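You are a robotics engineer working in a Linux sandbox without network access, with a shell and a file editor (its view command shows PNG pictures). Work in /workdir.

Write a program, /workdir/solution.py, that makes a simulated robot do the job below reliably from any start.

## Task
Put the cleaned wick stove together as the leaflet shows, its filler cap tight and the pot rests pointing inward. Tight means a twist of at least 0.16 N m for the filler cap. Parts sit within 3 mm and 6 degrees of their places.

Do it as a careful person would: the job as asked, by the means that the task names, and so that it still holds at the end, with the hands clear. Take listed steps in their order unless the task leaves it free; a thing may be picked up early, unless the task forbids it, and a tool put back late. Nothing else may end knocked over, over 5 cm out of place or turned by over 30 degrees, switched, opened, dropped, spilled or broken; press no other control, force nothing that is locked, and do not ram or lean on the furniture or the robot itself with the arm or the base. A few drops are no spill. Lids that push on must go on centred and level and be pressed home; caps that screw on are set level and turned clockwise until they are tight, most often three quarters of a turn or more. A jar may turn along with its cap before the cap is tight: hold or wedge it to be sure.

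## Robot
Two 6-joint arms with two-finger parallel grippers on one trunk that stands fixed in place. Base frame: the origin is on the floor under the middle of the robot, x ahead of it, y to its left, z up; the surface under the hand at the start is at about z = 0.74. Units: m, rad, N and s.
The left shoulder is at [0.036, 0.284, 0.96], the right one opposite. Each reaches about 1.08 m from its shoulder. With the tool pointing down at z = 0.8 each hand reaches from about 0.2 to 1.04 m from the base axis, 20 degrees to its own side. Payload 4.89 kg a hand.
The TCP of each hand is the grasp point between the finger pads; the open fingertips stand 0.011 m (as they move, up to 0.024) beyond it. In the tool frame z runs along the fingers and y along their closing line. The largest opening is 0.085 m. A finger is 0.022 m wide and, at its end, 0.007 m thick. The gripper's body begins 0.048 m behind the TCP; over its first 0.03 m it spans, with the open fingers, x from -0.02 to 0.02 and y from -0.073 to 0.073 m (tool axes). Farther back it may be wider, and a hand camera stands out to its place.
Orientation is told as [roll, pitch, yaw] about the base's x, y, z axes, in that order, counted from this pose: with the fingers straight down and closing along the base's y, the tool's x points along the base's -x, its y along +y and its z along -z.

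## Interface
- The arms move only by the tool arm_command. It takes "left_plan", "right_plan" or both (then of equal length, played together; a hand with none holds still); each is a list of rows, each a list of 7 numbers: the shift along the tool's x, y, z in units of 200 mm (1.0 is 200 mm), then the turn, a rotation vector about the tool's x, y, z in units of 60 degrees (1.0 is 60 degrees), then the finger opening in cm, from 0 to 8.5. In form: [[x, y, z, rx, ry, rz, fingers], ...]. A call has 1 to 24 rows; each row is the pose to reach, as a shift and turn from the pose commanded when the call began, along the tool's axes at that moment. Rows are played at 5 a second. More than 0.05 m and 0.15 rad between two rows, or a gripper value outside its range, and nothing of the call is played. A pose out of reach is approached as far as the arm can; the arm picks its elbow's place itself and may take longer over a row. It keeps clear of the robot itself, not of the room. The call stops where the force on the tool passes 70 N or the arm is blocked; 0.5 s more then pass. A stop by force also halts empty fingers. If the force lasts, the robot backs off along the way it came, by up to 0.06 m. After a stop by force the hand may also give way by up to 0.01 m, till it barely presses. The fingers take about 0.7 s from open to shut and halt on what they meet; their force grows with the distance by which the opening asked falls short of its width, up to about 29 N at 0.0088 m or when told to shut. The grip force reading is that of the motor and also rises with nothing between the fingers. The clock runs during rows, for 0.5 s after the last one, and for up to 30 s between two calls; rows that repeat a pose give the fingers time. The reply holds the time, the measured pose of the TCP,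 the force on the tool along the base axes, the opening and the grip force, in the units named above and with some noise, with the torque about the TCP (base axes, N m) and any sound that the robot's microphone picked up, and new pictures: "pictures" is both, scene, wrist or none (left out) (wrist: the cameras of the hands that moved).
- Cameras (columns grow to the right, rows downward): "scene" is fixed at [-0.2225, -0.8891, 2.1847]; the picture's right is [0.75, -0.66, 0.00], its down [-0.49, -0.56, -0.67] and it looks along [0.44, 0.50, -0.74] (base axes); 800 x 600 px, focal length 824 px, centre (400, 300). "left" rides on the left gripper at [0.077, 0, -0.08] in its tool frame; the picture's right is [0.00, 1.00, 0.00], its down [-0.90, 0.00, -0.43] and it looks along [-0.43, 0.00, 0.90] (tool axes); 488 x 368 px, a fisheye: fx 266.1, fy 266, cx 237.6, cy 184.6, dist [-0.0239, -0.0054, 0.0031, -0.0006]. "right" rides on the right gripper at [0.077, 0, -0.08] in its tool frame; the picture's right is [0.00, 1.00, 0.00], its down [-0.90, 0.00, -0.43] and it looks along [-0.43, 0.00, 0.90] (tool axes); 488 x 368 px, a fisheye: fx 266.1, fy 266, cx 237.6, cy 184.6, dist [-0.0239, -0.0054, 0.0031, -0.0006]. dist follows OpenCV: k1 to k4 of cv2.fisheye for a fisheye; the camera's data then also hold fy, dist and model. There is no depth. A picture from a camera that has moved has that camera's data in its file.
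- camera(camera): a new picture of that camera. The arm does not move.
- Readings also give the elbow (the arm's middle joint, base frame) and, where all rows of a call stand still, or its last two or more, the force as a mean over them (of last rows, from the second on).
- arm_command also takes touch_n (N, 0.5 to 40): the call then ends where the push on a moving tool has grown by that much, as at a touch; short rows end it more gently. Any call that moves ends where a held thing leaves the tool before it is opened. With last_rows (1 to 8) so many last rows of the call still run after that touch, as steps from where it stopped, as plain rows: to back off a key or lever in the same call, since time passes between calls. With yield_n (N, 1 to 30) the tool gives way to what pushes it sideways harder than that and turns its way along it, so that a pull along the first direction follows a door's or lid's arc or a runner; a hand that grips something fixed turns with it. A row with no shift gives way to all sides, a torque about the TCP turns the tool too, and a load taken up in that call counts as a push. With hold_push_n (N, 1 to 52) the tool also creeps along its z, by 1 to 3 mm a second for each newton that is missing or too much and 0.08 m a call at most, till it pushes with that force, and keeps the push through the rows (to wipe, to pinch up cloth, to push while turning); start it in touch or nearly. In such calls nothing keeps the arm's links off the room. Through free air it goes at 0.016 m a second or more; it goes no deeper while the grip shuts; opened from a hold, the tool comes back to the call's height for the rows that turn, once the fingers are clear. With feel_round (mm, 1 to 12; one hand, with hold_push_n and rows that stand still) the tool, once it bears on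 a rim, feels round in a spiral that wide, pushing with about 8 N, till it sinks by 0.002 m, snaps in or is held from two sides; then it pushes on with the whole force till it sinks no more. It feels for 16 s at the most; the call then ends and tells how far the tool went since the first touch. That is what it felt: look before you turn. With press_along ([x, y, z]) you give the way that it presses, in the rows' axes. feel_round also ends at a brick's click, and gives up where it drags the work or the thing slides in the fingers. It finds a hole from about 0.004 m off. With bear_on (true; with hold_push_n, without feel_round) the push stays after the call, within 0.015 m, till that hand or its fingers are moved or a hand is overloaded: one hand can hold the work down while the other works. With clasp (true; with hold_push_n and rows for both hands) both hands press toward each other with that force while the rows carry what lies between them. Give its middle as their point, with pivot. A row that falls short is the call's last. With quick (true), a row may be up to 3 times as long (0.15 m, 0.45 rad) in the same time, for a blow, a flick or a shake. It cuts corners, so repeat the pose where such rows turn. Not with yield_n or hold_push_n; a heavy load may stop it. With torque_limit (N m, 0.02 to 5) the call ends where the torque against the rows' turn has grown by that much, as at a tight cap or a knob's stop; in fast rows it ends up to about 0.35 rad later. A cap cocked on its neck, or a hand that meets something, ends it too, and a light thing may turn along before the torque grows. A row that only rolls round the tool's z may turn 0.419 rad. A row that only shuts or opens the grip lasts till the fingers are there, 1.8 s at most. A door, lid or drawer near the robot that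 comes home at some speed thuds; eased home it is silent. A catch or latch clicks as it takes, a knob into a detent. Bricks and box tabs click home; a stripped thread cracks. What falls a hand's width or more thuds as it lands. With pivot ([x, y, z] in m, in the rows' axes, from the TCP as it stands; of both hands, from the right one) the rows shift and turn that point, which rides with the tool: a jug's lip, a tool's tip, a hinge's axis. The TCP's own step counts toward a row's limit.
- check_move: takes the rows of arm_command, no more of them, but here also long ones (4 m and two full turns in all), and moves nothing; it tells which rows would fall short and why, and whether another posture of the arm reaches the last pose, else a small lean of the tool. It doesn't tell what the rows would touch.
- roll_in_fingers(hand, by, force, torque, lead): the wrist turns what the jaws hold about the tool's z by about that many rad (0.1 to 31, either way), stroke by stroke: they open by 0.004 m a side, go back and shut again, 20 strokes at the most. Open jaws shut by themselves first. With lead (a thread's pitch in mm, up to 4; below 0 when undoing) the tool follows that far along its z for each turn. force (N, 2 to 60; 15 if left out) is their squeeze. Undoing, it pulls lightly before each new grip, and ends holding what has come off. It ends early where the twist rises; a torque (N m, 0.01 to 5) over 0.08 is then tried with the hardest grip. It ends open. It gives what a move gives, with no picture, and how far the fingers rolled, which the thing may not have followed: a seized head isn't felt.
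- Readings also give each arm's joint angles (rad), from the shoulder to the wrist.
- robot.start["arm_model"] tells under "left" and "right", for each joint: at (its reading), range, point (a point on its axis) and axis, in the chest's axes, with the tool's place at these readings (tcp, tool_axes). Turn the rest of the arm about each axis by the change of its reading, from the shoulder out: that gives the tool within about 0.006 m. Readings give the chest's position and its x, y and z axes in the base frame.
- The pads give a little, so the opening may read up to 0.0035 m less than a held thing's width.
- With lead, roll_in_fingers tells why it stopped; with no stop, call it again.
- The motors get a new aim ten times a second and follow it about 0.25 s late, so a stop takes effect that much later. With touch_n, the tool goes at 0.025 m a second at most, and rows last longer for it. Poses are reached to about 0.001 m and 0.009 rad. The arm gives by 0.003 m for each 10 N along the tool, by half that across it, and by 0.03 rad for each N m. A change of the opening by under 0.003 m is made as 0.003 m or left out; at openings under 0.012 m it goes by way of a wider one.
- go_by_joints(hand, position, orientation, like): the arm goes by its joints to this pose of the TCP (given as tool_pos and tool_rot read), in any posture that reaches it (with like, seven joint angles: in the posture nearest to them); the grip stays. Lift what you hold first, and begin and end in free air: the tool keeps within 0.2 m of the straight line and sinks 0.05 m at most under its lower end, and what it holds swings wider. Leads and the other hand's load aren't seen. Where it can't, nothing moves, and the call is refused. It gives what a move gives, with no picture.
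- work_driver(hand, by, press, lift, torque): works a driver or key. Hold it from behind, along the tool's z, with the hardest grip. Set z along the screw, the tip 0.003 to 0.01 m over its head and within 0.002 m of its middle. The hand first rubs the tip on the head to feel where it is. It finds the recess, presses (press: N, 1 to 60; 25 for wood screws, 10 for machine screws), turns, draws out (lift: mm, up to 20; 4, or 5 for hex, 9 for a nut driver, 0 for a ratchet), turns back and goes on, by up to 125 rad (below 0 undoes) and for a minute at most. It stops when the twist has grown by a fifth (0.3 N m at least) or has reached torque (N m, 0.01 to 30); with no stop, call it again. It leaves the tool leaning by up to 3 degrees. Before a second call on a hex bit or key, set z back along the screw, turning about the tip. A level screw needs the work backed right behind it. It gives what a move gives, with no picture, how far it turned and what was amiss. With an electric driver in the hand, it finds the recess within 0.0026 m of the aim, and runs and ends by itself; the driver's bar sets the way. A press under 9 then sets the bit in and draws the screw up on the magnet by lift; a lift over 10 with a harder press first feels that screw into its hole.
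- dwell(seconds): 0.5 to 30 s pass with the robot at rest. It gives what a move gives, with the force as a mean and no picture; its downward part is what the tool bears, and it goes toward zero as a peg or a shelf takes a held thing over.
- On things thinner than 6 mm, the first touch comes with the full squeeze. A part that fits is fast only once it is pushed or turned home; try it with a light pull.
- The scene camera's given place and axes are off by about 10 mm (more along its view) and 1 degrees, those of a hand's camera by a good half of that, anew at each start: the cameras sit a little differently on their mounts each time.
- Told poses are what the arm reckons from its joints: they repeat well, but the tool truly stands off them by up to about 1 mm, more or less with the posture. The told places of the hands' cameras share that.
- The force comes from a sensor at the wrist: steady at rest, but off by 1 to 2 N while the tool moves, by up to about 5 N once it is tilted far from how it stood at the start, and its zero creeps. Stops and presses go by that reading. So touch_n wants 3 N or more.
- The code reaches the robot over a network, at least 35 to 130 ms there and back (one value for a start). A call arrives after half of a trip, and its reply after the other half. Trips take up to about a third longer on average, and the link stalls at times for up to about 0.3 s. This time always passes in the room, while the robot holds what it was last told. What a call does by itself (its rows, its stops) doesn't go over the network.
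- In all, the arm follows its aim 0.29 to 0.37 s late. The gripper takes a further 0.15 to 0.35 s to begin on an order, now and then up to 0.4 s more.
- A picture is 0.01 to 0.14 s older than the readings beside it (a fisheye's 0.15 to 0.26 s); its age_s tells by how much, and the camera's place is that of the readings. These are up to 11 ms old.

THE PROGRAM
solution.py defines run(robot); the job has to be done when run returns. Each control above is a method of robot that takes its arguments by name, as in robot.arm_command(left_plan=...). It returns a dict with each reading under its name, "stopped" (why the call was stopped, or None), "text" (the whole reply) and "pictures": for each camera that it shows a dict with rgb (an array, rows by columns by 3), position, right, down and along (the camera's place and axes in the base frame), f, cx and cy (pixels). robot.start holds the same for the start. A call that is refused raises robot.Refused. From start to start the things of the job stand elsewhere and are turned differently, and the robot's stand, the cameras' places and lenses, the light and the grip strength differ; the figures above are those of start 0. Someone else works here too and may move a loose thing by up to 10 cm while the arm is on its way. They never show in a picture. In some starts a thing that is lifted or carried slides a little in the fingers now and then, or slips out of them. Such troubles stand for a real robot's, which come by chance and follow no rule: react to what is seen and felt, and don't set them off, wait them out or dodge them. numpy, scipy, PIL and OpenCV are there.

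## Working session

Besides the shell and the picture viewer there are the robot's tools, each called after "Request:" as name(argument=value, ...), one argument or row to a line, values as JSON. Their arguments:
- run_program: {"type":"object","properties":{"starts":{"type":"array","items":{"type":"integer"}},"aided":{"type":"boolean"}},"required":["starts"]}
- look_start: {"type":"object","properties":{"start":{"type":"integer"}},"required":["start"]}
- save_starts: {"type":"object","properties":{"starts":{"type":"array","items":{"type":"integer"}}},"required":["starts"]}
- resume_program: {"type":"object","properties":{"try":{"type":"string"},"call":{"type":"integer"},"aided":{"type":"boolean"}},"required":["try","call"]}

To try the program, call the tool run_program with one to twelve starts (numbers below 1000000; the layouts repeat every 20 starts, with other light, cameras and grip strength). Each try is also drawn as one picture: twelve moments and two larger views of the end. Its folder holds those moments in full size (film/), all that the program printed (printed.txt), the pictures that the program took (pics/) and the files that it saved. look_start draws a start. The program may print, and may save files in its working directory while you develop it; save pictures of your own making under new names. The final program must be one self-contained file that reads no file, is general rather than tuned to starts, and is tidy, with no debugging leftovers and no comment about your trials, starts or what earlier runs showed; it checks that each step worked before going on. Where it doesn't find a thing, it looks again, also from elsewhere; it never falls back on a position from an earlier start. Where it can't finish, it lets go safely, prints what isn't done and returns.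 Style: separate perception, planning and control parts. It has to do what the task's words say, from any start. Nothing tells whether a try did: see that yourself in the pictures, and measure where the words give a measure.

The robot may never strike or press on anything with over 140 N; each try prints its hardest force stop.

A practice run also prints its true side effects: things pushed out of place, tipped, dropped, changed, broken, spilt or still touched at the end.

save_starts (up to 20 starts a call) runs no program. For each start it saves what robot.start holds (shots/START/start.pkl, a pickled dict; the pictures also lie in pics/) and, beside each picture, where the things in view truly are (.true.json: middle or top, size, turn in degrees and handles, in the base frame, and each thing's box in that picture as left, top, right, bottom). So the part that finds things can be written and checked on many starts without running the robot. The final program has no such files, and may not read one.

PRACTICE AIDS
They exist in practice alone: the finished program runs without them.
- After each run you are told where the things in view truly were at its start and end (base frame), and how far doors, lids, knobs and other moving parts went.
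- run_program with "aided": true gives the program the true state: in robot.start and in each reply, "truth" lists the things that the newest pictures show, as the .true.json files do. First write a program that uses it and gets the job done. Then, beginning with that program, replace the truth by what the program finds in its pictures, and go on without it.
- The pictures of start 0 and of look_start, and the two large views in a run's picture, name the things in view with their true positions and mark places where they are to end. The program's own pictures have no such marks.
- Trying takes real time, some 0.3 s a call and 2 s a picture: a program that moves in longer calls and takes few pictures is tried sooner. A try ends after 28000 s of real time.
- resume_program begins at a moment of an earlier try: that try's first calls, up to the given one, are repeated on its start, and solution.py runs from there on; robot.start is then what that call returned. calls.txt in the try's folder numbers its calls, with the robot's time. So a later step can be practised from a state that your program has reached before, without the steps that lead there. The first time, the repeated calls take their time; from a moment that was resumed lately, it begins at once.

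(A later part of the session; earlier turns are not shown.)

```bash
cd /workdir; cat src/c_fit.py src/d_search.py
```

```text
# ======================================================================================
# Perception
# ======================================================================================

class Mount:
    """How a hand camera truly sits, relative to the place that the robot tells."""

    def __init__(self):
        self.pose = np.eye(4)


class Picture:
    """A fisheye picture of a hand camera, with the state of that hand."""

    def __init__(self, data, mount, tool, opening):
        self.mount, self.tool, self.opening = mount, tool, opening
        axes = np.column_stack([data["right"], data["down"], data["along"]])
        self.told = frame(data["position"], Rotation.from_matrix(axes).as_matrix())
        self.focal = np.array([data["f"], data.get("fy", data["f"])])
        self.centre = np.array([data["cx"], data["cy"]])
        self.distortion = np.r_[np.asarray(data.get("dist", np.zeros(4)))[::-1], 1.0]
        self.colour = cv2.GaussianBlur(np.sqrt(np.asarray(data["rgb"], np.float32) / 255 + 0.02), (0, 0), 0.7)
        self.size = np.array(self.colour.shape[1::-1])
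        self.hand = hand_bodies(opening)

    @property
    def pose(self):
        return self.told @ self.mount.pose

    @property
    def eye(self):
        return self.pose[:3, 3]

    def project(self, points):
        local = apply(inverse(self.pose), points)
        across = np.hypot(local[..., 0], local[..., 1]) + 1e-12
        angle = np.arctan2(across, local[..., 2])
        scale = angle * np.polyval(self.distortion, np.minimum(angle ** 2, 2.0)) / across
        return local[..., :2] * scale[..., None] * self.focal + self.centre

    def rays(self, pixels):
        """Unit vectors, in the base's axes, toward what the pixels show."""
        plane = (pixels - self.centre) / self.focal
        angle = reach = np.linalg.norm(plane, axis=-1, keepdims=True)
        for _ in range(3):
            angle = reach / np.polyval(self.distortion, angle ** 2)
        return np.concatenate([unit(plane) * np.sin(angle), np.cos(angle)], -1) @ self.pose[:3, :3].T

    def shows(self, points):
        """Which points lie within the picture and aren't behind the hand itself."""
        pixels = self.project(points)
        inside = np.all((pixels > 5) & (pixels < self.size - 6), axis=-1)
        inside &= np.linalg.norm((pixels - self.centre) / self.focal, axis=-1) < 0.98
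        start = apply(inverse(self.tool), points)
        step = apply(inverse(self.tool), self.eye) - start
        return inside & ~np.any([body.cuts(start, step, 1.5 * MM) for body in self.hand], axis=0)

    def sample(self, pixels, image=None):
        pixels = pixels.astype(np.float32)
        return cv2.remap(self.colour if image is None else image, pixels[..., 0], pixels[..., 1],
                         cv2.INTER_LINEAR if image is None else cv2.INTER_NEAREST, borderMode=cv2.BORDER_REPLICATE)


class Thing:
    """A shape at a pose in the base frame; it may ride on a carrier, which is another thing or an arm."""

    def __init__(self, shape, pose):
        self.shape, self.carrier, self.local = shape, None, pose

    @property
    def pose(self):
        return self.carrier.pose @ self.local if self.carrier else self.local

    @pose.setter
    def pose(self, pose):
        self.local = inverse(self.carrier.pose) @ pose if self.carrier else pose

    @property
    def position(self):
        return self.pose[:3, 3]

    @property
    def outline(self):
        return apply(self.pose, self.shape.points)

    def ride(self, carrier):
        pose, self.carrier = self.pose, carrier
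        self.pose = pose

    def lineage(self):
        """The thing itself and the things beneath that carry it."""
        return [self] + (self.carrier.lineage() if isinstance(self.carrier, Thing) else [])

    def hides(self, points, eye, margin):
        back = inverse(self.pose)
        return self.shape.hides(apply(back, points), apply(back, eye), margin)

    def distance(self, points):
        return self.shape.distance(apply(inverse(self.pose), points))

    def overlaps(self, others):
        if self.shape is TRAY:
            return any(np.linalg.norm(other.position - self.position) < 0.23
                       for other in others if other.shape in (TRAY, TANK) and other is not self)
        points = self.outline
        points = points[points[:, 2] >= min(points[:, 2].min() + 3 * MM, points[:, 2].max() - MM)]
        return any(np.mean(other.distance(points) < 0.5 * MM) > 0.15 for other in others if other is not self)


def may_hide(front, back, eye):
    """A quick test, seen from above, of whether a thing lies anywhere near the sight line to another."""
    sight, aside = (back.position - eye)[:2], (front.position - eye)[:2]
    nearest = sight * np.clip(aside @ sight / (sight @ sight + 1e-9), 0, 1)
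    slack = 0.02 + 0.1 * (np.sin(tilt_of(front.pose)) + np.sin(tilt_of(back.pose)))
    return np.linalg.norm(aside - nearest) < front.shape.radius + back.shape.radius + slack


class EdgeMatch:
    """The visible edge points of a thing in a picture, each paired with a nearby image edge."""

    STEP = 0.5
    FAINT = 0.009

    def __init__(self, thing, picture, others, reach):
        points, tangents = thing.shape.edges(apply(inverse(thing.pose), picture.eye))
        points, tangents = apply(thing.pose, points), tangents @ thing.pose[:3, :3].T
        seen = picture.shows(points) & ~thing.hides(points, picture.eye, -0.3 * MM)
        seen &= np.abs((unit(points - picture.eye) * tangents).sum(1)) < 0.96
        for other in others:
            if other is not thing and seen.any() and may_hide(other, thing, picture.eye):
                seen &= ~other.hides(points, picture.eye, 1.0 * MM)
        self.points = points[seen]
        self.pixels = picture.project(self.points)
        along = unit(picture.project(self.points + tangents[seen] * 1e-4) - self.pixels)
        self.normals = along[:, ::-1] * [1, -1]
        self.gaps, self.weights = np.zeros(0), np.zeros(0)
        if len(self.points):
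            self._search(picture, along, reach)

    def _search(self, picture, along, reach):
        places = np.arange(-np.ceil(reach) - 1.5, np.ceil(reach) + 1.6, self.STEP)
        probes = self.pixels[:, None] + places[:, None] * self.normals[:, None]
        before, middle, after = (picture.sample(probes + k * along[:, None]) for k in (-1.5, 0, 1.5))
        profile = (before + middle + after) / 3
        slope = np.linalg.norm(profile[:, 3:] - profile[:, :-3], axis=2) / (3 * self.STEP)
        sideways = np.linalg.norm(after - before, axis=2) / 3
        places = (places[3:] + places[:-3])[1:-1] / 2
        low, peak, high = slope[:, :-2], slope[:, 1:-1], slope[:, 2:]
        strength = np.maximum(peak - sideways[:, 2:-3], 0) * ((peak >= low) & (peak > high))
        strength = strength ** 2 / (strength ** 2 + self.FAINT ** 2) * (strength / 0.1 + 1e-9) ** 0.2
        best = np.argmax(strength * np.exp(-(places / reach) ** 2), axis=1)
        rows = np.arange(len(best))
        low, peak, high = low[rows, best], peak[rows, best], high[rows, best]
        self.gaps = places[best] + self.STEP * np.clip((high - low) / (4 * peak - 2 * low - 2 * high + 1e-9), -1, 1)
        self.weights = np.minimum(strength[rows, best], 1)

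    def support(self, slack):
        """How many of the points have an image edge just where they should."""
        return float(np.sum(self.weights * np.exp(-(self.gaps / slack) ** 2)))

    def slopes(self, picture):
        """Pixels across the edge for each metre that a point moves along the base's axes."""
        moved = picture.project(self.points[:, None] + np.eye(3) * 1e-5) - self.pixels[:, None]
        return (moved * self.normals[:, None]).sum(2) / 1e-5


def freedom(across=0.0, height=0.0, tilt=0.0, yaw=0.0):
    """How far a pose may be expected to lie off its first guess."""
    return np.maximum([across, across, height, tilt, tilt, yaw], 1e-6)


def riders(thing, scene, apart=()):
    """The thing and all that moves with it, save the things that are set apart and their riders."""
    return [thing] + [other for other in scene if other is not thing
                      and next((link for link in other.lineage() if link is thing or link in apart), None) is thing]


def fit(freedoms, pictures, scene=(), reaches=(4, 3, 2, 1.5, 1.5), mount=None):
    """Moves the things (keys of freedoms), and the mount if given, till their edges match the pictures."""
    things = sorted(freedoms, key=lambda thing: len(thing.lineage()))
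    scene = things + [other for other in scene if other not in freedoms]
    guesses = [thing.pose for thing in things]
    spreads = np.concatenate([freedoms[thing] for thing in things] + [[6 * MM] * 3 + [0.7 * DEG] * 3] * bool(mount))
    for reach in reaches:
        rows, gaps, weights = [], [], []
        for index, thing in enumerate(things):
            for member, picture in itertools.product(riders(thing, scene, things), pictures):
                match = EdgeMatch(member, picture, scene, reach)
                slopes = match.slopes(picture)
                row = np.zeros((len(slopes), len(spreads)))
                row[:, 6 * index:6 * index + 6] = np.c_[slopes, np.cross(match.points - thing.position, slopes)]
                if mount:
                    row[:, -6:] = -np.c_[slopes @ picture.told[:3, :3],
                                         np.cross(match.points - picture.eye, slopes) @ picture.told[:3, :3]]
                rows.append(row)
                gaps.append(match.gaps)
                weights.append(match.weights)
        rows, gaps, weights = np.vstack(rows) * spreads, np.concatenate(gaps), np.concatenate(weights)
        poses = [thing.pose for thing in things]
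        drift = [offset(guess, pose) for guess, pose in zip(guesses, poses)]
        drift = np.concatenate(drift + ([offset(np.eye(4), mount.pose)] if mount else [])) / spreads
        step = np.zeros(len(spreads))
        for scale in (reach, reach / 2, reach / 3, reach / 3):
            trust = 0.3 * weights / (1 + ((gaps - rows @ step) / scale) ** 2)
            step = np.linalg.solve(rows.T @ (rows * trust[:, None]) + np.eye(len(step)), rows.T @ (trust * gaps) - drift)
        step *= spreads
        for index, thing in enumerate(things):
            thing.pose = nudged(poses[index], step[6 * index:6 * index + 6])
        if mount:
            mount.pose = nudged(mount.pose, step[-6:])


def evidence(thing, pictures, scene=(), slack=1.2):
    """How many edge points of a thing and its riders are in view, and how many the pictures confirm."""
    matches = [EdgeMatch(member, picture, scene, 1.25 * slack) for member in riders(thing, scene) for picture in pictures]
    return sum(len(match.gaps) for match in matches), sum(match.support(slack) for match in matches)


def agreement(thing, pictures, scene=(), slack=1.2):
    in_view, confirmed = evidence(thing, pictures, scene, slack)
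    return confirmed / (in_view + 10)


def spin(thing, pictures, scene):
    """Turns a nearly round thing about its axis to where its few marks match best."""
    start, ratings = thing.pose, []
    poses = [start @ upright((0, 0, 0), angle) for angle in np.arange(0, thing.shape.period, 3 * DEG)]
    for thing.pose in poses:
        ratings.append(agreement(thing, pictures, scene, slack=3.0))
    thing.pose = poses[int(np.argmax(ratings))]


def pairs(vectors):
    """The six different products of a vector's components."""
    return vectors[..., [0, 1, 2, 0, 0, 1]] * vectors[..., [0, 1, 2, 1, 2, 2]]


def grain(picture):
    """For each pixel: which directions in space would run along its edge, how much its colour
    stands out from the ground around, and whether it shows the room at all."""
    dx, dy = (cv2.Sobel(picture.colour, cv2.CV_32F, *order, scale=1 / 8) for order in ((1, 0), (0, 1)))
    xx, yy, xy = (cv2.GaussianBlur((a * b).sum(2), (0, 0), 1.4) for a, b in ((dx, dx), (dy, dy), (dx, dy)))
    strength = np.hypot(xx - yy, 2 * xy) / (xx + yy + 0.016 ** 2)
    angle = np.arctan2(2 * xy, xx - yy)[..., None] / 2
    rays = picture.rays(np.dstack(np.meshgrid(*map(np.arange, picture.size))))
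    along = unit(np.gradient(rays, axis=0) * np.cos(angle) - np.gradient(rays, axis=1) * np.sin(angle))
    clear = picture.shows(picture.eye + 0.3 * rays.reshape(-1, 3)).reshape(strength.shape)
    tensor = (pairs(along) - pairs(np.cross(rays, along))) * [1, 1, 1, 2, 2, 2] * (strength * clear)[..., None]
    ground = cv2.medianBlur((picture.colour * 250).astype(np.uint8), 45) / 250
    spot = np.minimum(np.linalg.norm(picture.colour - ground, axis=2) / 0.2, 1)
    return np.dstack([tensor, spot * clear, clear]).astype(np.float32)


class Search:
    """Finds things anywhere in a patch of the table by the edges on which several pictures agree."""

    CELL = 3 * MM
    BORDER = 70

    def __init__(self, pictures, low, high):
        self.pictures, self.grains = pictures, [grain(picture) for picture in pictures]
        self.low = np.array(low[:2])
        self.count = ((np.array(high[:2]) - self.low) / self.CELL).astype(int)
        cells = np.dstack(np.meshgrid(*(np.arange(-self.BORDER, n + self.BORDER) for n in self.count), indexing="ij"))
        self.places = self.low + cells * self.CELL
        self.levels = {}

    def _level(self, index):
        if index not in self.levels:
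            points = np.dstack([self.places, np.full(self.places.shape[:2], index * self.CELL)])
            total = sum(picture.sample(picture.project(points), image)
                        for picture, image in zip(self.pictures, self.grains))
            self.levels[index] = np.moveaxis(total[..., :-1] / (total[..., -1:] + 0.7), 2, 0).copy()
        return self.levels[index]

    def _mean(self, points, weights):
        """The weighted channels at the points, as their mean for each place to which they may be shifted."""
        total = np.zeros(self.count, np.float32)
        for (i, j, k), row in zip(np.round(points / self.CELL).astype(int) + [self.BORDER, self.BORDER, 0], weights):
            level = self._level(k)[:, i:i + self.count[0], j:j + self.count[1]]
            for channel in np.flatnonzero(np.abs(row) > 0.05):
                total += np.float32(row[channel]) * level[channel]
        return total / len(points)

    def _scores(self, shape, axes, height):
        pose = frame(UP * height, axes)
        seen = np.flatnonzero(~shape.hides(shape.points, axes.T @ [-0.1, 0.0, 0.4], -0.3 * MM))
        seen = seen[np.linspace(0, len(seen) - 1, min(len(seen), 64)).astype(int)]
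        scores = self._mean(apply(pose, shape.points[seen]), pairs(shape.tangents[seen] @ axes.T))
        if len(shape.core):
            scores *= 0.2 + self._mean(apply(pose, shape.core), [np.eye(7)[6]] * len(shape.core))
        return scores

    def guesses(self, shape, choices, others, count):
        """The likeliest poses that leave room for the other things; a choice is a pair of axes and height."""
        best, chosen = np.full(self.count, -1, np.float32), np.zeros(self.count, int)
        for index, stance in enumerate(choices):
            scores = self._scores(shape, *stance)
            chosen[scores > best] = index
            best = np.maximum(best, scores)
        peaks = np.argwhere(best == cv2.dilate(best, np.ones((5, 5))))
        found = []
        for cell in sorted(map(tuple, peaks), key=lambda cell: -best[cell])[:30 * count]:
            axes, height = choices[chosen[cell]]
            thing = Thing(shape, frame(np.r_[self.low + np.array(cell) * self.CELL, height], axes))
            if len(found) < count and not thing.overlaps(others):
                found.append(thing)
        return found

    def find(self, shape, choices, others):
        """The best matching thing of that shape and its agreement with the pictures."""
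        level = all(axes[2, 2] > 0.999 for axes, _ in choices)
        loose = freedom(5 * MM, 3 * MM, 0 if level else 6 * DEG, 6 * DEG if shape.period or not level else 0)
        things = self.guesses(shape, choices, others, 16 if len(shape.core) else 5)
        rated = []
        for keep, reaches in ((3, (4, 2)), (1, (4, 3, 2, 1.5, 1.5))):
            for thing in things:
                if keep == 1 and shape in (TANK, PLATE):
                    spin(thing, self.pictures, others)
                fit({thing: loose}, self.pictures, others, reaches)
            rated = [(thing, agreement(thing, self.pictures, others)) for thing in things if not thing.overlaps(others)]
            rated = sorted(rated, key=lambda pair: -pair[1])[:keep]
            things = [thing for thing, rating in rated if rating > 0.6 * rated[0][1]]
        return rated[0] if rated else (None, 0.0)


def stances(shape, grounds, tilt=(0, 0, 0)):
    """Axes and heights of a shape that lies on each ground at that tilt; what looks nearly round takes one yaw."""
    axes = turn(np.array(tilt) * DEG)
    points = shape.points @ axes.T
    yaws = np.arange(0, np.pi * (1 if shape is TRAY else 2), 0.007 / np.hypot(*points[:, :2].T).max())
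    if shape not in (REST, TRAY) and abs(axes[2, 2]) > 0.99:
        yaws = [0.0]
    sunk = points[:, 2].min() if any(tilt) else 0.0
    return [(turn(UP * yaw) @ axes, ground - sunk) for yaw in yaws for ground in grounds]


def calibrate(mount, pictures, sightings):
    """Finds a camera's mount and the tank from where the tank seems to stand in each of several pictures."""
    clearest, best = max(sightings, key=lambda sighting: sighting[1])
    trusted = [(picture, tank) for picture, (tank, rating) in zip(pictures, sightings) if rating > 0.75 * best]
    rows = np.vstack([np.c_[np.eye(3), -picture.told[:3, :3]] for picture, _ in trusted])
    seeming = np.concatenate([tank.position for _, tank in trusted])
    solution = np.linalg.solve(rows.T @ rows + np.diag([0, 0, 0, 1, 1, 1]) * 0.02, rows.T @ seeming)
    tank, mount.pose = Thing(TANK, upright(solution[:3], yaw_of(clearest.pose))), shifted(mount.pose, solution[3:])
    fit({tank: freedom(10 * MM, 10 * MM, 0, 3 * DEG)}, pictures, (), (8, 6, 5, 4, 3, 2, 1.5, 1.5, 1.5), mount)
    return tank
```

```bash
cd /workdir; cat src/d_world.py
```

```text
def slightly(thing):
    """The freedom of a thing that should still lie where it was seen."""
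    turnable = thing.shape.period or tilt_of(thing.pose) > 20 * DEG
    return freedom(3 * MM, MM, DEG * (thing.shape is not TRAY), 2 * DEG * bool(turnable))


class World:
    """What is known of the things on the table."""

    STOCK = [PLATE, SHIELD, LARGE, SMALL, TRAY, TRAY, SPREADER, CAP, REST, REST, REST]
    LOW, HIGH = np.array([0.22, -0.62]), np.array([0.92, 0.72])
    LOST, GONE, PLAUSIBLE, SURE = 0.25, 0.34, 0.42, 0.56

    def __init__(self):
        self.things, self.tank, self.table = [], None, 0.74

    # ---- what is believed ----

    def loose(self, shape):
        return [thing for thing in self.things if thing.shape is shape and not thing.carrier]

    def seated(self, shape):
        return [thing for thing in self.things if thing.shape is shape and isinstance(thing.carrier, Thing)]

    def without(self, part):
        return [thing for thing in self.things if thing is not part]

    def missing(self):
        shapes = list(self.STOCK)
        for thing in self.things:
            if thing.shape in shapes:
                shapes.remove(thing.shape)
        return shapes

    def base_of(self, step):
        return self.tank if step.base is TANK else self.seated(step.base)[0]

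    def free_seats(self, step):
        return [seat for seat in step.seats
                if all(np.linalg.norm(thing.local[:3, 3] - seat[:3, 3]) > 0.02 for thing in self.seated(step.shape))]

    @property
    def far_edge(self):
        """Where the work ends; the leaflet stands behind that."""
        return 0.135 + max(thing.position[0] for thing in self.loose(TRAY) + [self.tank])

    # ---- matching it with pictures ----

    def rating(self, thing, pictures):
        return agreement(thing, pictures, self.things)

    def refine(self, freedoms, pictures, reaches=(6, 4, 3, 2, 1.5, 1.5)):
        fit(freedoms, pictures, self.things, reaches)

    def confirm(self, thing, pictures, looseness):
        """Refits a thing where it's believed to be; gives how well that matches, and keeps it if it does."""
        before = thing.pose
        self.refine({thing: looseness}, pictures)
        rating = self.rating(thing, pictures)
        if rating < self.GONE:
            thing.pose = before
        return rating

    def sight_tank(self, picture, low=LOW, high=HIGH):
        """Where the bare tank seems to stand in one picture, whose camera may not be calibrated yet."""
        return Search([picture], low, high).find(TANK, stances(TANK, self.table + np.array([-0.01, 0, 0.01])), [])

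    def set_tank(self, tank):
        if not self.tank:
            self.tank = tank
            self.things.append(tank)
        self.tank.pose, self.table = tank.pose, tank.position[2]

    def follow_tank(self, pictures):
        """Keeps up with the tank and all that sits on it, which may have been shifted."""
        tank, start, looseness = self.tank, self.tank.pose, freedom(4 * MM, MM, 0, 2 * DEG)
        self.refine({tank: looseness}, pictures)
        tries = [(self.rating(tank, pictures) + 0.05, tank.pose)]
        if tries[0][0] < self.SURE:
            tank.pose = start
            lead = next((thing for shape in (PLATE, SHIELD, LARGE) for thing in self.seated(shape)), tank)
            search = Search(pictures, tank.position - 0.15, tank.position + 0.15)
            found, _ = search.find(lead.shape, [(lead.pose[:3, :3], lead.position[2])], [])
            tank.pose = shifted(start, (found.position - lead.position) * [1, 1, 0])
            spin(tank, pictures, self.things)
            self.refine({tank: looseness}, pictures, (8, 6, 4, 3, 2, 1.5, 1.5))
            if np.linalg.norm(tank.position - start[:3, 3]) < 0.15 and abs(tank.position[2] - self.table) < 4 * MM:
                tries.append((self.rating(tank, pictures), tank.pose))
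        rating, pose = max(tries, key=lambda pair: pair[0])
        tank.pose = pose if rating >= self.PLAUSIBLE else start
        return rating >= self.PLAUSIBLE

    def follow_tank_if_seen(self, pictures):
        return evidence(self.tank, pictures, self.things)[0] < 300 or self.follow_tank(pictures)

    def follow_held(self, part, pictures):
        """Refits a held part, which may have slid down in the fingers."""
        start, tries = part.pose, []
        looseness = freedom(3 * MM, 5 * MM, 4 * DEG, 3 * DEG * bool(part.shape.period or tilt_of(start) > 20 * DEG))
        for slide in (0, 5 * MM, 10 * MM):
            part.pose = shifted(start, -UP * slide)
            self.refine({part: looseness}, pictures, (8, 6, 4, 3, 2, 1.5, 1.5))
            tries.append((self.rating(part, pictures) - 0.02 * bool(slide), part.pose))
            if tries[-1][0] >= self.SURE:
                break
        rating, pose = max(tries, key=lambda pair: pair[0])
        part.pose = pose if rating >= self.GONE else start
        return rating >= self.LOST

    def has_left(self, thing, pictures, bar):
        """Whether a thing should show well in the pictures but doesn't."""
        in_view = evidence(thing, pictures, self.things)[0] > 0.4 * len(thing.shape.points)
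        return in_view and self.confirm(thing, pictures, slightly(thing)) < bar

    def forget_moved(self, pictures, bar=GONE):
        """Drops the loose things that have left their places; tells if a part was among them."""
        gone = [thing for thing in self.without(self.tank) if not thing.carrier and self.has_left(thing, pictures, bar)]
        self.things = [thing for thing in self.things if thing not in gone]
        return any(thing.shape is not TRAY for thing in gone)

    def forget_unseated(self, pictures):
        self.things = [thing for thing in self.things
                       if not (thing.carrier and self.has_left(thing, pictures, self.LOST))]

    def find_on_seat(self, step, pictures):
        """The part on or just above a free seat, if the pictures are explained better with it than without."""
        def explained(scene):
            in_view, confirmed = evidence(self.tank, pictures, scene)
            return confirmed - self.GONE * in_view

        base, best = self.base_of(step), (None, 0.0)
        for seat, height in itertools.product(self.free_seats(step), (0, step.entry)):
            part = Thing(step.shape, shifted(base.pose @ seat, UP * height))
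            self.refine({part: freedom(3 * MM, 4 * MM, 4 * DEG, 3 * DEG * bool(step.shape.period))}, pictures)
            part.ride(base)
            if explained(self.things + [part]) > explained(self.things):
                best = max(best, (part, self.rating(part, pictures)), key=lambda pair: pair[1])
            part.ride(None)
        return best

    def find_missing(self, pictures, low, high, step=None):
        """Looks for the things that aren't known; for the part of the given step also where it may have fallen."""
        search = Search(pictures, np.maximum(low, self.LOW), np.minimum(high, self.HIGH))
        for shape in self.missing():
            ground = [self.table + 2 * MM * (shape is not TRAY)]
            finds = [search.find(shape, stances(shape, ground), self.things)]
            if step and shape is step.shape and finds[0][1] < self.SURE + 0.06:
                finds.append(self.find_on_seat(step, pictures))
                finds += [search.find(shape, stances(shape, ground, tilt), self.things) for tilt in shape.falls]
            note("finds", shape.name, *[f"{pv(t.pose)} {r:.2f}" for t, r in finds if t])
            thing, rating = max(finds, key=lambda pair: pair[1])
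            if rating >= self.PLAUSIBLE:
                self.things.append(thing)
```

```bash
cd /workdir; cat src/e_a_paths.py src/e_b_plan.py
```

```text
# ======================================================================================
# Planning: hand poses and paths
# ======================================================================================

DOWN = frame(axes=np.diag([-1.0, 1.0, -1.0]))
SIDES = {"left": 1, "right": -1}
CAMERA_PLACE = np.array([0.077, 0.0, -0.08])
CAMERA_AXIS = np.array([-0.43, 0.0, 0.90])


def hand_down(position, yaw=0.0):
    return upright(position, yaw) @ DOWN


def lean_and_yaw(tool):
    """Splits a tool's orientation into a turn about the vertical and a lean that follows it."""
    along = -tool[:3, 2]
    lean = unit(np.cross(UP, along)) * np.arccos(np.clip(along[2], -1, 1))
    return lean, yaw_of(frame(axes=turn(-lean)) @ tool @ DOWN)


class Posture:
    """How an arm stands, elbow up, when its tool is at a pose; the sizes are those of the arm's model."""

    TOOL_LENGTH, WRIST_LENGTH, WRIST_ASIDE, REACH, ROLL_RANGE = 0.242, 0.1, 0.134, 0.817, 3.05

    def __init__(self, side, tool):
        self.foot = np.array([0.06, 0.42 * SIDES[side], 0.96])
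        wrist = tool[:3, 3] - self.TOOL_LENGTH * tool[:3, 2]
        x, y, _ = wrist - self.foot
        self.bearing = np.arctan2(y, x) + SIDES[side] * np.arcsin(min(self.WRIST_ASIDE / np.hypot(x, y), 1))
        across = heading(self.bearing + np.pi / 2)
        link = np.cross(tool[:3, 2], across)
        self.bend = np.linalg.norm(link)
        self.roll = np.arctan2(-link @ tool[:3, 1], -link @ tool[:3, 0])
        self.forearm_end = wrist - self.WRIST_LENGTH * unit(link) + SIDES[side] * self.WRIST_ASIDE * across
        self.stretch = np.linalg.norm(self.forearm_end - self.foot)
        self.joints = np.array([wrist, wrist - self.WRIST_LENGTH * unit(link), self.forearm_end])

    @property
    def strain(self):
        """How awkward the posture is; infinite where the arm can't take it."""
        if abs(self.roll) > self.ROLL_RANGE - 0.12 or not 0.2 < self.stretch < self.REACH - 0.012 or self.bend < 0.4:
            return np.inf
        return 0.1 * self.roll ** 2 + 8 * max(self.stretch - 0.68, 0)


def strain(side, *tools):
    return sum(Posture(side, tool).strain for tool in tools) / len(tools)


def within_reach(side, tool):
    """The pose, drawn toward the arm as far as it takes to reach it."""
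    posture = Posture(side, tool)
    while posture.stretch > Posture.REACH - 0.025:
        tool = shifted(tool, -0.01 * heading(posture.bearing))
        posture = Posture(side, tool)
    return tool


def straight_path(side, start, goal, pace, turn_pace):
    """Poses on the line from start to goal; the wrist turns the way that stays within its range."""
    (lean, yaw), (last_lean, last_yaw) = lean_and_yaw(start), lean_and_yaw(goal)
    first, last = Posture(side, start), Posture(side, goal)
    about = last.roll + last.bearing - first.roll - first.bearing
    swing = about + wrapped(last_yaw - yaw - about)
    shift, bend = goal[:3, 3] - start[:3, 3], last_lean - lean
    count = int(max(np.linalg.norm(shift) / pace, (abs(swing) + np.linalg.norm(bend)) / turn_pace)) + 1
    return [frame(start[:3, 3] + k * shift, turn(lean + k * bend) @ turn(UP * (yaw + k * swing))) @ DOWN
            for k in np.arange(1, count + 1) / count]


def view_of(point, distance, yaw=0.0, pitch=0.0):
    """The tool pose whose camera looks at the point from that distance."""
    axes = turn(UP * yaw) @ turn([0, pitch, 0]) @ DOWN[:3, :3]
    return frame(point - axes @ (CAMERA_PLACE + distance * CAMERA_AXIS), axes)


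# ======================================================================================
# Planning: the steps, their grips and their seats
# ======================================================================================

class Grip:
    """A tool pose in a part's frame. The jaws, in mm, come at the part so wide, hold it and let go of it."""

    def __init__(self, pose, jaws, flaw=0.0):
        self.pose, self.flaw = pose, flaw
        self.opening, self.width, self.release = np.array(jaws) * MM


def from_above(place, yaw, tips, jaws, flaw=0.0):
    """The grip that has the fingertips at that height once they hold the part; sizes in mm."""
    position = np.array([place[0], place[1], tips]) * MM + UP * finger_reach(jaws[1] * MM)
    return Grip(hand_down(position, yaw), jaws, flaw)


def around_axis(tips, jaws):
    return [from_above((0, 0), yaw, tips, jaws) for yaw in np.arange(0, 360, 15) * DEG]


def along_radius(radius, tips, jaws, angles=range(0, 360, 15)):
    return [from_above(radius * heading(angle * DEG), (angle + side) * DEG, tips, jaws)
            for angle in angles for side in (-90, 90)]


def wall_pinches(radius, height):
    return [((0, y, z), (0, 1, 0), (22, 4.6, 16)) for y in (-radius, radius) for z in (9, height - 9)]


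def on_axis(height, yaws=(0,)):
    return [((0, 0, height), yaw) for yaw in yaws]


class Step:
    """One step of the leaflet; sizes in mm and degrees.

    The part goes, in one of the grips, to one of the seats on its base and meets its guide `entry`
    above it. A pinch is a place, a closing line and the jaws by which it can be taken at any slant.
    """

    def __init__(self, shape, base, seats, entry, grips, pinches=()):
        self.shape, self.base, self.entry, self.grips, self.pinches = shape, base, entry * MM, grips, pinches
        self.seats = [upright(np.array(place) * MM, yaw * DEG) for place, yaw in seats]

    def gap(self, seat, pose):
        return (inverse(seat) @ pose)[2, 3]

    def sits(self, seat, pose):
        """Whether a part is all the way down on a seat, and not with one side on its guide."""
        local = inverse(seat) @ pose
        yaw = abs(wrapped(yaw_of(local), self.shape.period)) if self.shape.period else 0.0
        high_side = local[2, 3] + self.shape.radius * np.sin(tilt_of(local))
        return (np.hypot(*local[:2, 3]) < 4 * MM and max(tilt_of(local), yaw) < 5 * DEG
                and -5 * MM < local[2, 3] < 2.8 * MM and high_side < 0.65 * self.entry)


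PEG_ANGLES = (60, 180, 300)
THIN_WALL = (22, 3.9, 8)
CAP_TRAVEL = 5.2 * MM
LEAFLET = [
    Step(CAP, TANK, [((*NECK, 72), 0)], 7, around_axis(2, (50, 34, 42)), [((0, 0, 12), (0, 1, 0), (52, 34, 46))]),
    Step(SMALL, TANK, on_axis(109.7), 9.5, around_axis(48, (75, 57, 68)),
         [((0, 0, z), (0, 1, 0), (78, 57, 72)) for z in (25, 40, 55)]),
    Step(LARGE, TANK, on_axis(109.7), 7.5, along_radius(45.3, 57, THIN_WALL), wall_pinches(45.3, 80)),
    Step(SPREADER, TANK, on_axis(183.8), 7, around_axis(12, (36, 16, 28)), [((0, 0, 8), (0, 1, 0), (76, 58, 72))]),
    Step(SHIELD, TANK, on_axis(109.7), 7.5, along_radius(64.2, 55, THIN_WALL), wall_pinches(64.2, 78)),
    Step(PLATE, TANK, on_axis(192, (0, 120, 240)), 13, along_radius(79.7, 3.3, (52, 38, 48), PEG_ANGLES)),
] + 3 * [
    Step(REST, PLATE, [(73.5 * heading(angle * DEG) + 2 * UP, angle) for angle in PEG_ANGLES], 14,
         [from_above((0, 0), yaw, tips, (30, 14, 26), flaw) for yaw in (0, np.pi) for tips, flaw in ((5, 0), (13, 1))],
         [((-11.9, 0, 22), (1, 0, 0), (76, 60.6, 72))]),
]


def slanted_grips(part, pinches):
    """Grips with a level closing line that come in at all slants and keep the fingertips off the ground."""
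    ground = part.outline[:, 2].min()
    for place, closing, jaws in pinches:
        level = part.pose[:3, :3] @ closing
        if abs(level[2]) > 0.35:
            continue
        for sign, slant in itertools.product((1, -1), np.arange(-60, 61, 15) * DEG):
            along = turn(level * slant) @ unit(level * level[2] - UP)
            axes = np.column_stack([np.cross(sign * level, along), sign * level, along])
            tips = apply(part.pose, np.array(place) * MM) + 8 * MM * along
            tips[2] = max(tips[2], ground + (1.5 + 11 * abs(axes[2, 0])) * MM)
            yield Grip(inverse(part.pose) @ frame(tips - finger_reach(jaws[1] * MM) * along, axes), jaws)


# ======================================================================================
# Planning: who carries what, and where to
# ======================================================================================

@functools.lru_cache(maxsize=None)
def hand_points(opening):
    """Points all over the fingers, the gripper, its camera and the wrist, in the tool frame."""
    points = []
    for body in hand_bodies(opening) + [Box((19, -24, -115), (104, 24, -64)), Box((-36, -36, -200), (36, 36, -85))]:
        ticks = [np.linspace(low, high, int((high - low) / 0.008) + 2) for low, high in zip(body.low, body.high)]
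        grid = np.array(list(itertools.product(*ticks)))
        points.append(grid[body.distance(grid) > -0.1 * MM])
    return np.vstack(points)


def clearance(points, obstacles):
    """The least distance between the points and the things near them."""
    least = 1.0
    for thing in obstacles:
        near = points[np.linalg.norm(points[:, :2] - thing.position[:2], axis=1) < thing.shape.radius + 0.09]
        if len(near):
            least = min(least, thing.distance(near).min())
    return least


def backed(tool, distance):
    return tool @ frame((0, 0, -distance))


class Transfer:
    """Which hand takes which part by which grip, and where it leaves it: on a seat of its base,
    or else on a free spot of the table, which is given as the tool's pose."""

    def __init__(self, side, part, grip, cost, seat=None, spot=None):
        self.side, self.part, self.grip, self.cost, self.seat, self.spot = side, part, grip, cost, seat, spot


class Planner:
    """Chooses among the ways to do a step; misses are the tool poses at which a part couldn't be taken."""

    CRUISE, APPROACH = 0.24, 0.05
    AWKWARD = 6.0

    def __init__(self, world):
        self.world, self.misses = world, []

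    def aloft(self, tool, load=None):
        """The pose right above the given one at which the hand and its load, in the tool frame, clear everything."""
        points = hand_points(0.05) if load is None else np.vstack([hand_points(0.05), load])
        return shifted(tool, UP * max(self.world.table + self.CRUISE - apply(tool, points)[:, 2].min(), 0))

    def strain(self, side, tool, part, hold):
        """How awkward it is to hold a part at that pose and to carry it aloft there."""
        return strain(side, tool, self.aloft(tool, apply(inverse(hold), part.shape.points)))

    def room(self, tool, grip, part):
        """How near the hand comes to anything but the part, on its way in and out and while it shuts."""
        world, hand = self.world, hand_points(grip.opening)
        ways = [backed(tool, self.APPROACH)] + ([tool] if tilt_of(tool @ DOWN) > 10 * DEG else [])
        points = [apply(way, hand) + UP * lift for way in ways for lift in (0, 0.035, 0.07)]
        points = np.vstack(points + [apply(tool, hand), apply(tool, hand_points(grip.width))])
        body = apply(tool, hand[hand[:, 2] < -0.03])
        behind = world.far_edge + 0.025 + 0.35 * (body[:, 2] - world.table) - body[:, 0]
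        return min(clearance(points, world.without(part)), body[:, 2].min() - world.table - 4 * MM, behind.min())

    def wrist_is_free(self, side, tool):
        joints = Posture(side, tool).joints
        return joints[:, 2].min() > self.world.table + 0.1 and clearance(joints, self.world.things) > 0.07

    def taking(self, part, grip):
        """The cost, for each hand, of taking a part by a grip."""
        tool = part.pose @ grip.pose
        costs = {side: self.strain(side, tool, part, grip.pose) for side in SIDES}
        costs = {side: cost for side, cost in costs.items() if np.isfinite(cost) and self.wrist_is_free(side, tool)}
        room = self.room(tool, grip, part) if costs else -1
        missed = sum(np.linalg.norm(offset(miss, tool) * [40, 40, 40, 2, 2, 2]) < 1 for miss in self.misses)
        drawback = grip.flaw + 4 * np.exp(-room / 0.005) + 5 * missed
        return {side: cost + drawback for side, cost in costs.items() if room > -3 * MM}

    def plain_grips(self, step, part):
        return step.grips if tilt_of(part.pose) < 35 * DEG else []

    def direct(self, step):
        """The ways of bringing a part straight to a seat."""
        base = self.world.base_of(step)
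        for part in self.world.loose(step.shape):
            for grip in self.plain_grips(step, part):
                seats = self.world.free_seats(step)
                if not step.shape.period:
                    flips = (0,) if step.shape is CAP else (0, np.pi)
                    seats = [seats[0] @ upright((0, 0, 0), flip - lean_and_yaw(grip.pose)[1]) for flip in flips]
                for (side, cost), seat in itertools.product(self.taking(part, grip).items(), seats):
                    effort = self.strain(side, base.pose @ seat @ grip.pose, part, grip.pose)
                    if np.isfinite(effort):
                        yield Transfer(side, part, grip, cost + effort, seat=seat)

    def detour(self, step):
        """The best way of standing a part that lies toppled, hemmed in or too far off on a handy spot."""
        options = []
        for part in self.world.loose(step.shape):
            slanted = [grip for grip in slanted_grips(part, step.pinches)
                       if part.distance(apply(part.pose @ grip.pose, hand_points(grip.opening))).min() > MM]
            for grip in slanted + self.plain_grips(step, part):
                slant, left_over = self.stand_up(part, grip.pose)
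                slants = np.array([tilt_of(part.pose @ grip.pose @ DOWN), tilt_of(slant @ DOWN)])
                options += [Transfer(side, part, grip, cost + 8 * left_over + 2 * (slants ** 2).sum())
                            for side, cost in self.taking(part, grip).items()]
        for transfer in sorted(options, key=lambda option: option.cost)[:12]:
            transfer.spot = self.spot(transfer.side, transfer.part, transfer.grip.pose, transfer.grip)
            if transfer.spot is not None:
                return transfer
        return None

    def stand_up(self, part, hold):
        """The tool's orientation that sets a part most nearly on its foot, and the tilt that is left."""
        load, hand = apply(inverse(hold), part.shape.points), hand_points(0.05)
        for pitch in np.linspace(np.clip(np.arctan2(hold[2, 0], -hold[2, 2]), -60 * DEG, 60 * DEG), 0, 13):
            tool = frame(axes=turn([0, pitch, 0])) @ DOWN
            if apply(tool, hand[hand[:, 2] < -0.03])[:, 2].min() > apply(tool, load)[:, 2].min() + 0.017:
                break
        return tool, tilt_of(tool @ inverse(hold))

    def spot(self, side, part, hold, grip):
        """The tool's pose at which it sets a part down on a free spot in front of the tank, or None."""
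        world, radius = self.world, part.shape.radius
        slant, load = self.stand_up(part, hold)[0], apply(inverse(hold), part.shape.points)
        others, handy = world.without(part), world.tank.position[:2] - [0.2, 0]
        places = itertools.product(np.arange(0.33 + radius, 0.75, 0.025), np.arange(-0.45, 0.46, 0.025) + handy[1])
        for place in sorted(places, key=lambda place: np.linalg.norm(place - handy)):
            if clearance(np.array([[*place, world.table + 0.01]]), others) < min(radius + 0.02, 0.085):
                continue
            for yaw in np.array([0, -1, 1, -2, 2, -3, 3, -4, 4, -5, 5, 6]) * 30 * DEG:
                tool = upright((0, 0, 0), yaw) @ slant
                points = apply(tool, load)
                tool = shifted(tool, np.r_[place - points[:, :2].mean(0), world.table - points[:, 2].min()])
                if (np.isfinite(self.strain(side, tool, part, hold)) and self.wrist_is_free(side, tool)
                        and clearance(apply(tool, load), others) > 0.008 and self.room(tool, grip, part) > 0.012):
                    return tool
        return None

    def plan(self, step):
        """The next transfer toward getting the step done, or None."""
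        best = min(self.direct(step), key=lambda transfer: transfer.cost, default=None)
        if best and best.cost < self.AWKWARD:
            return best
        detour = self.detour(step)
        return detour if detour and (not best or detour.cost < best.cost - 2) else best
```

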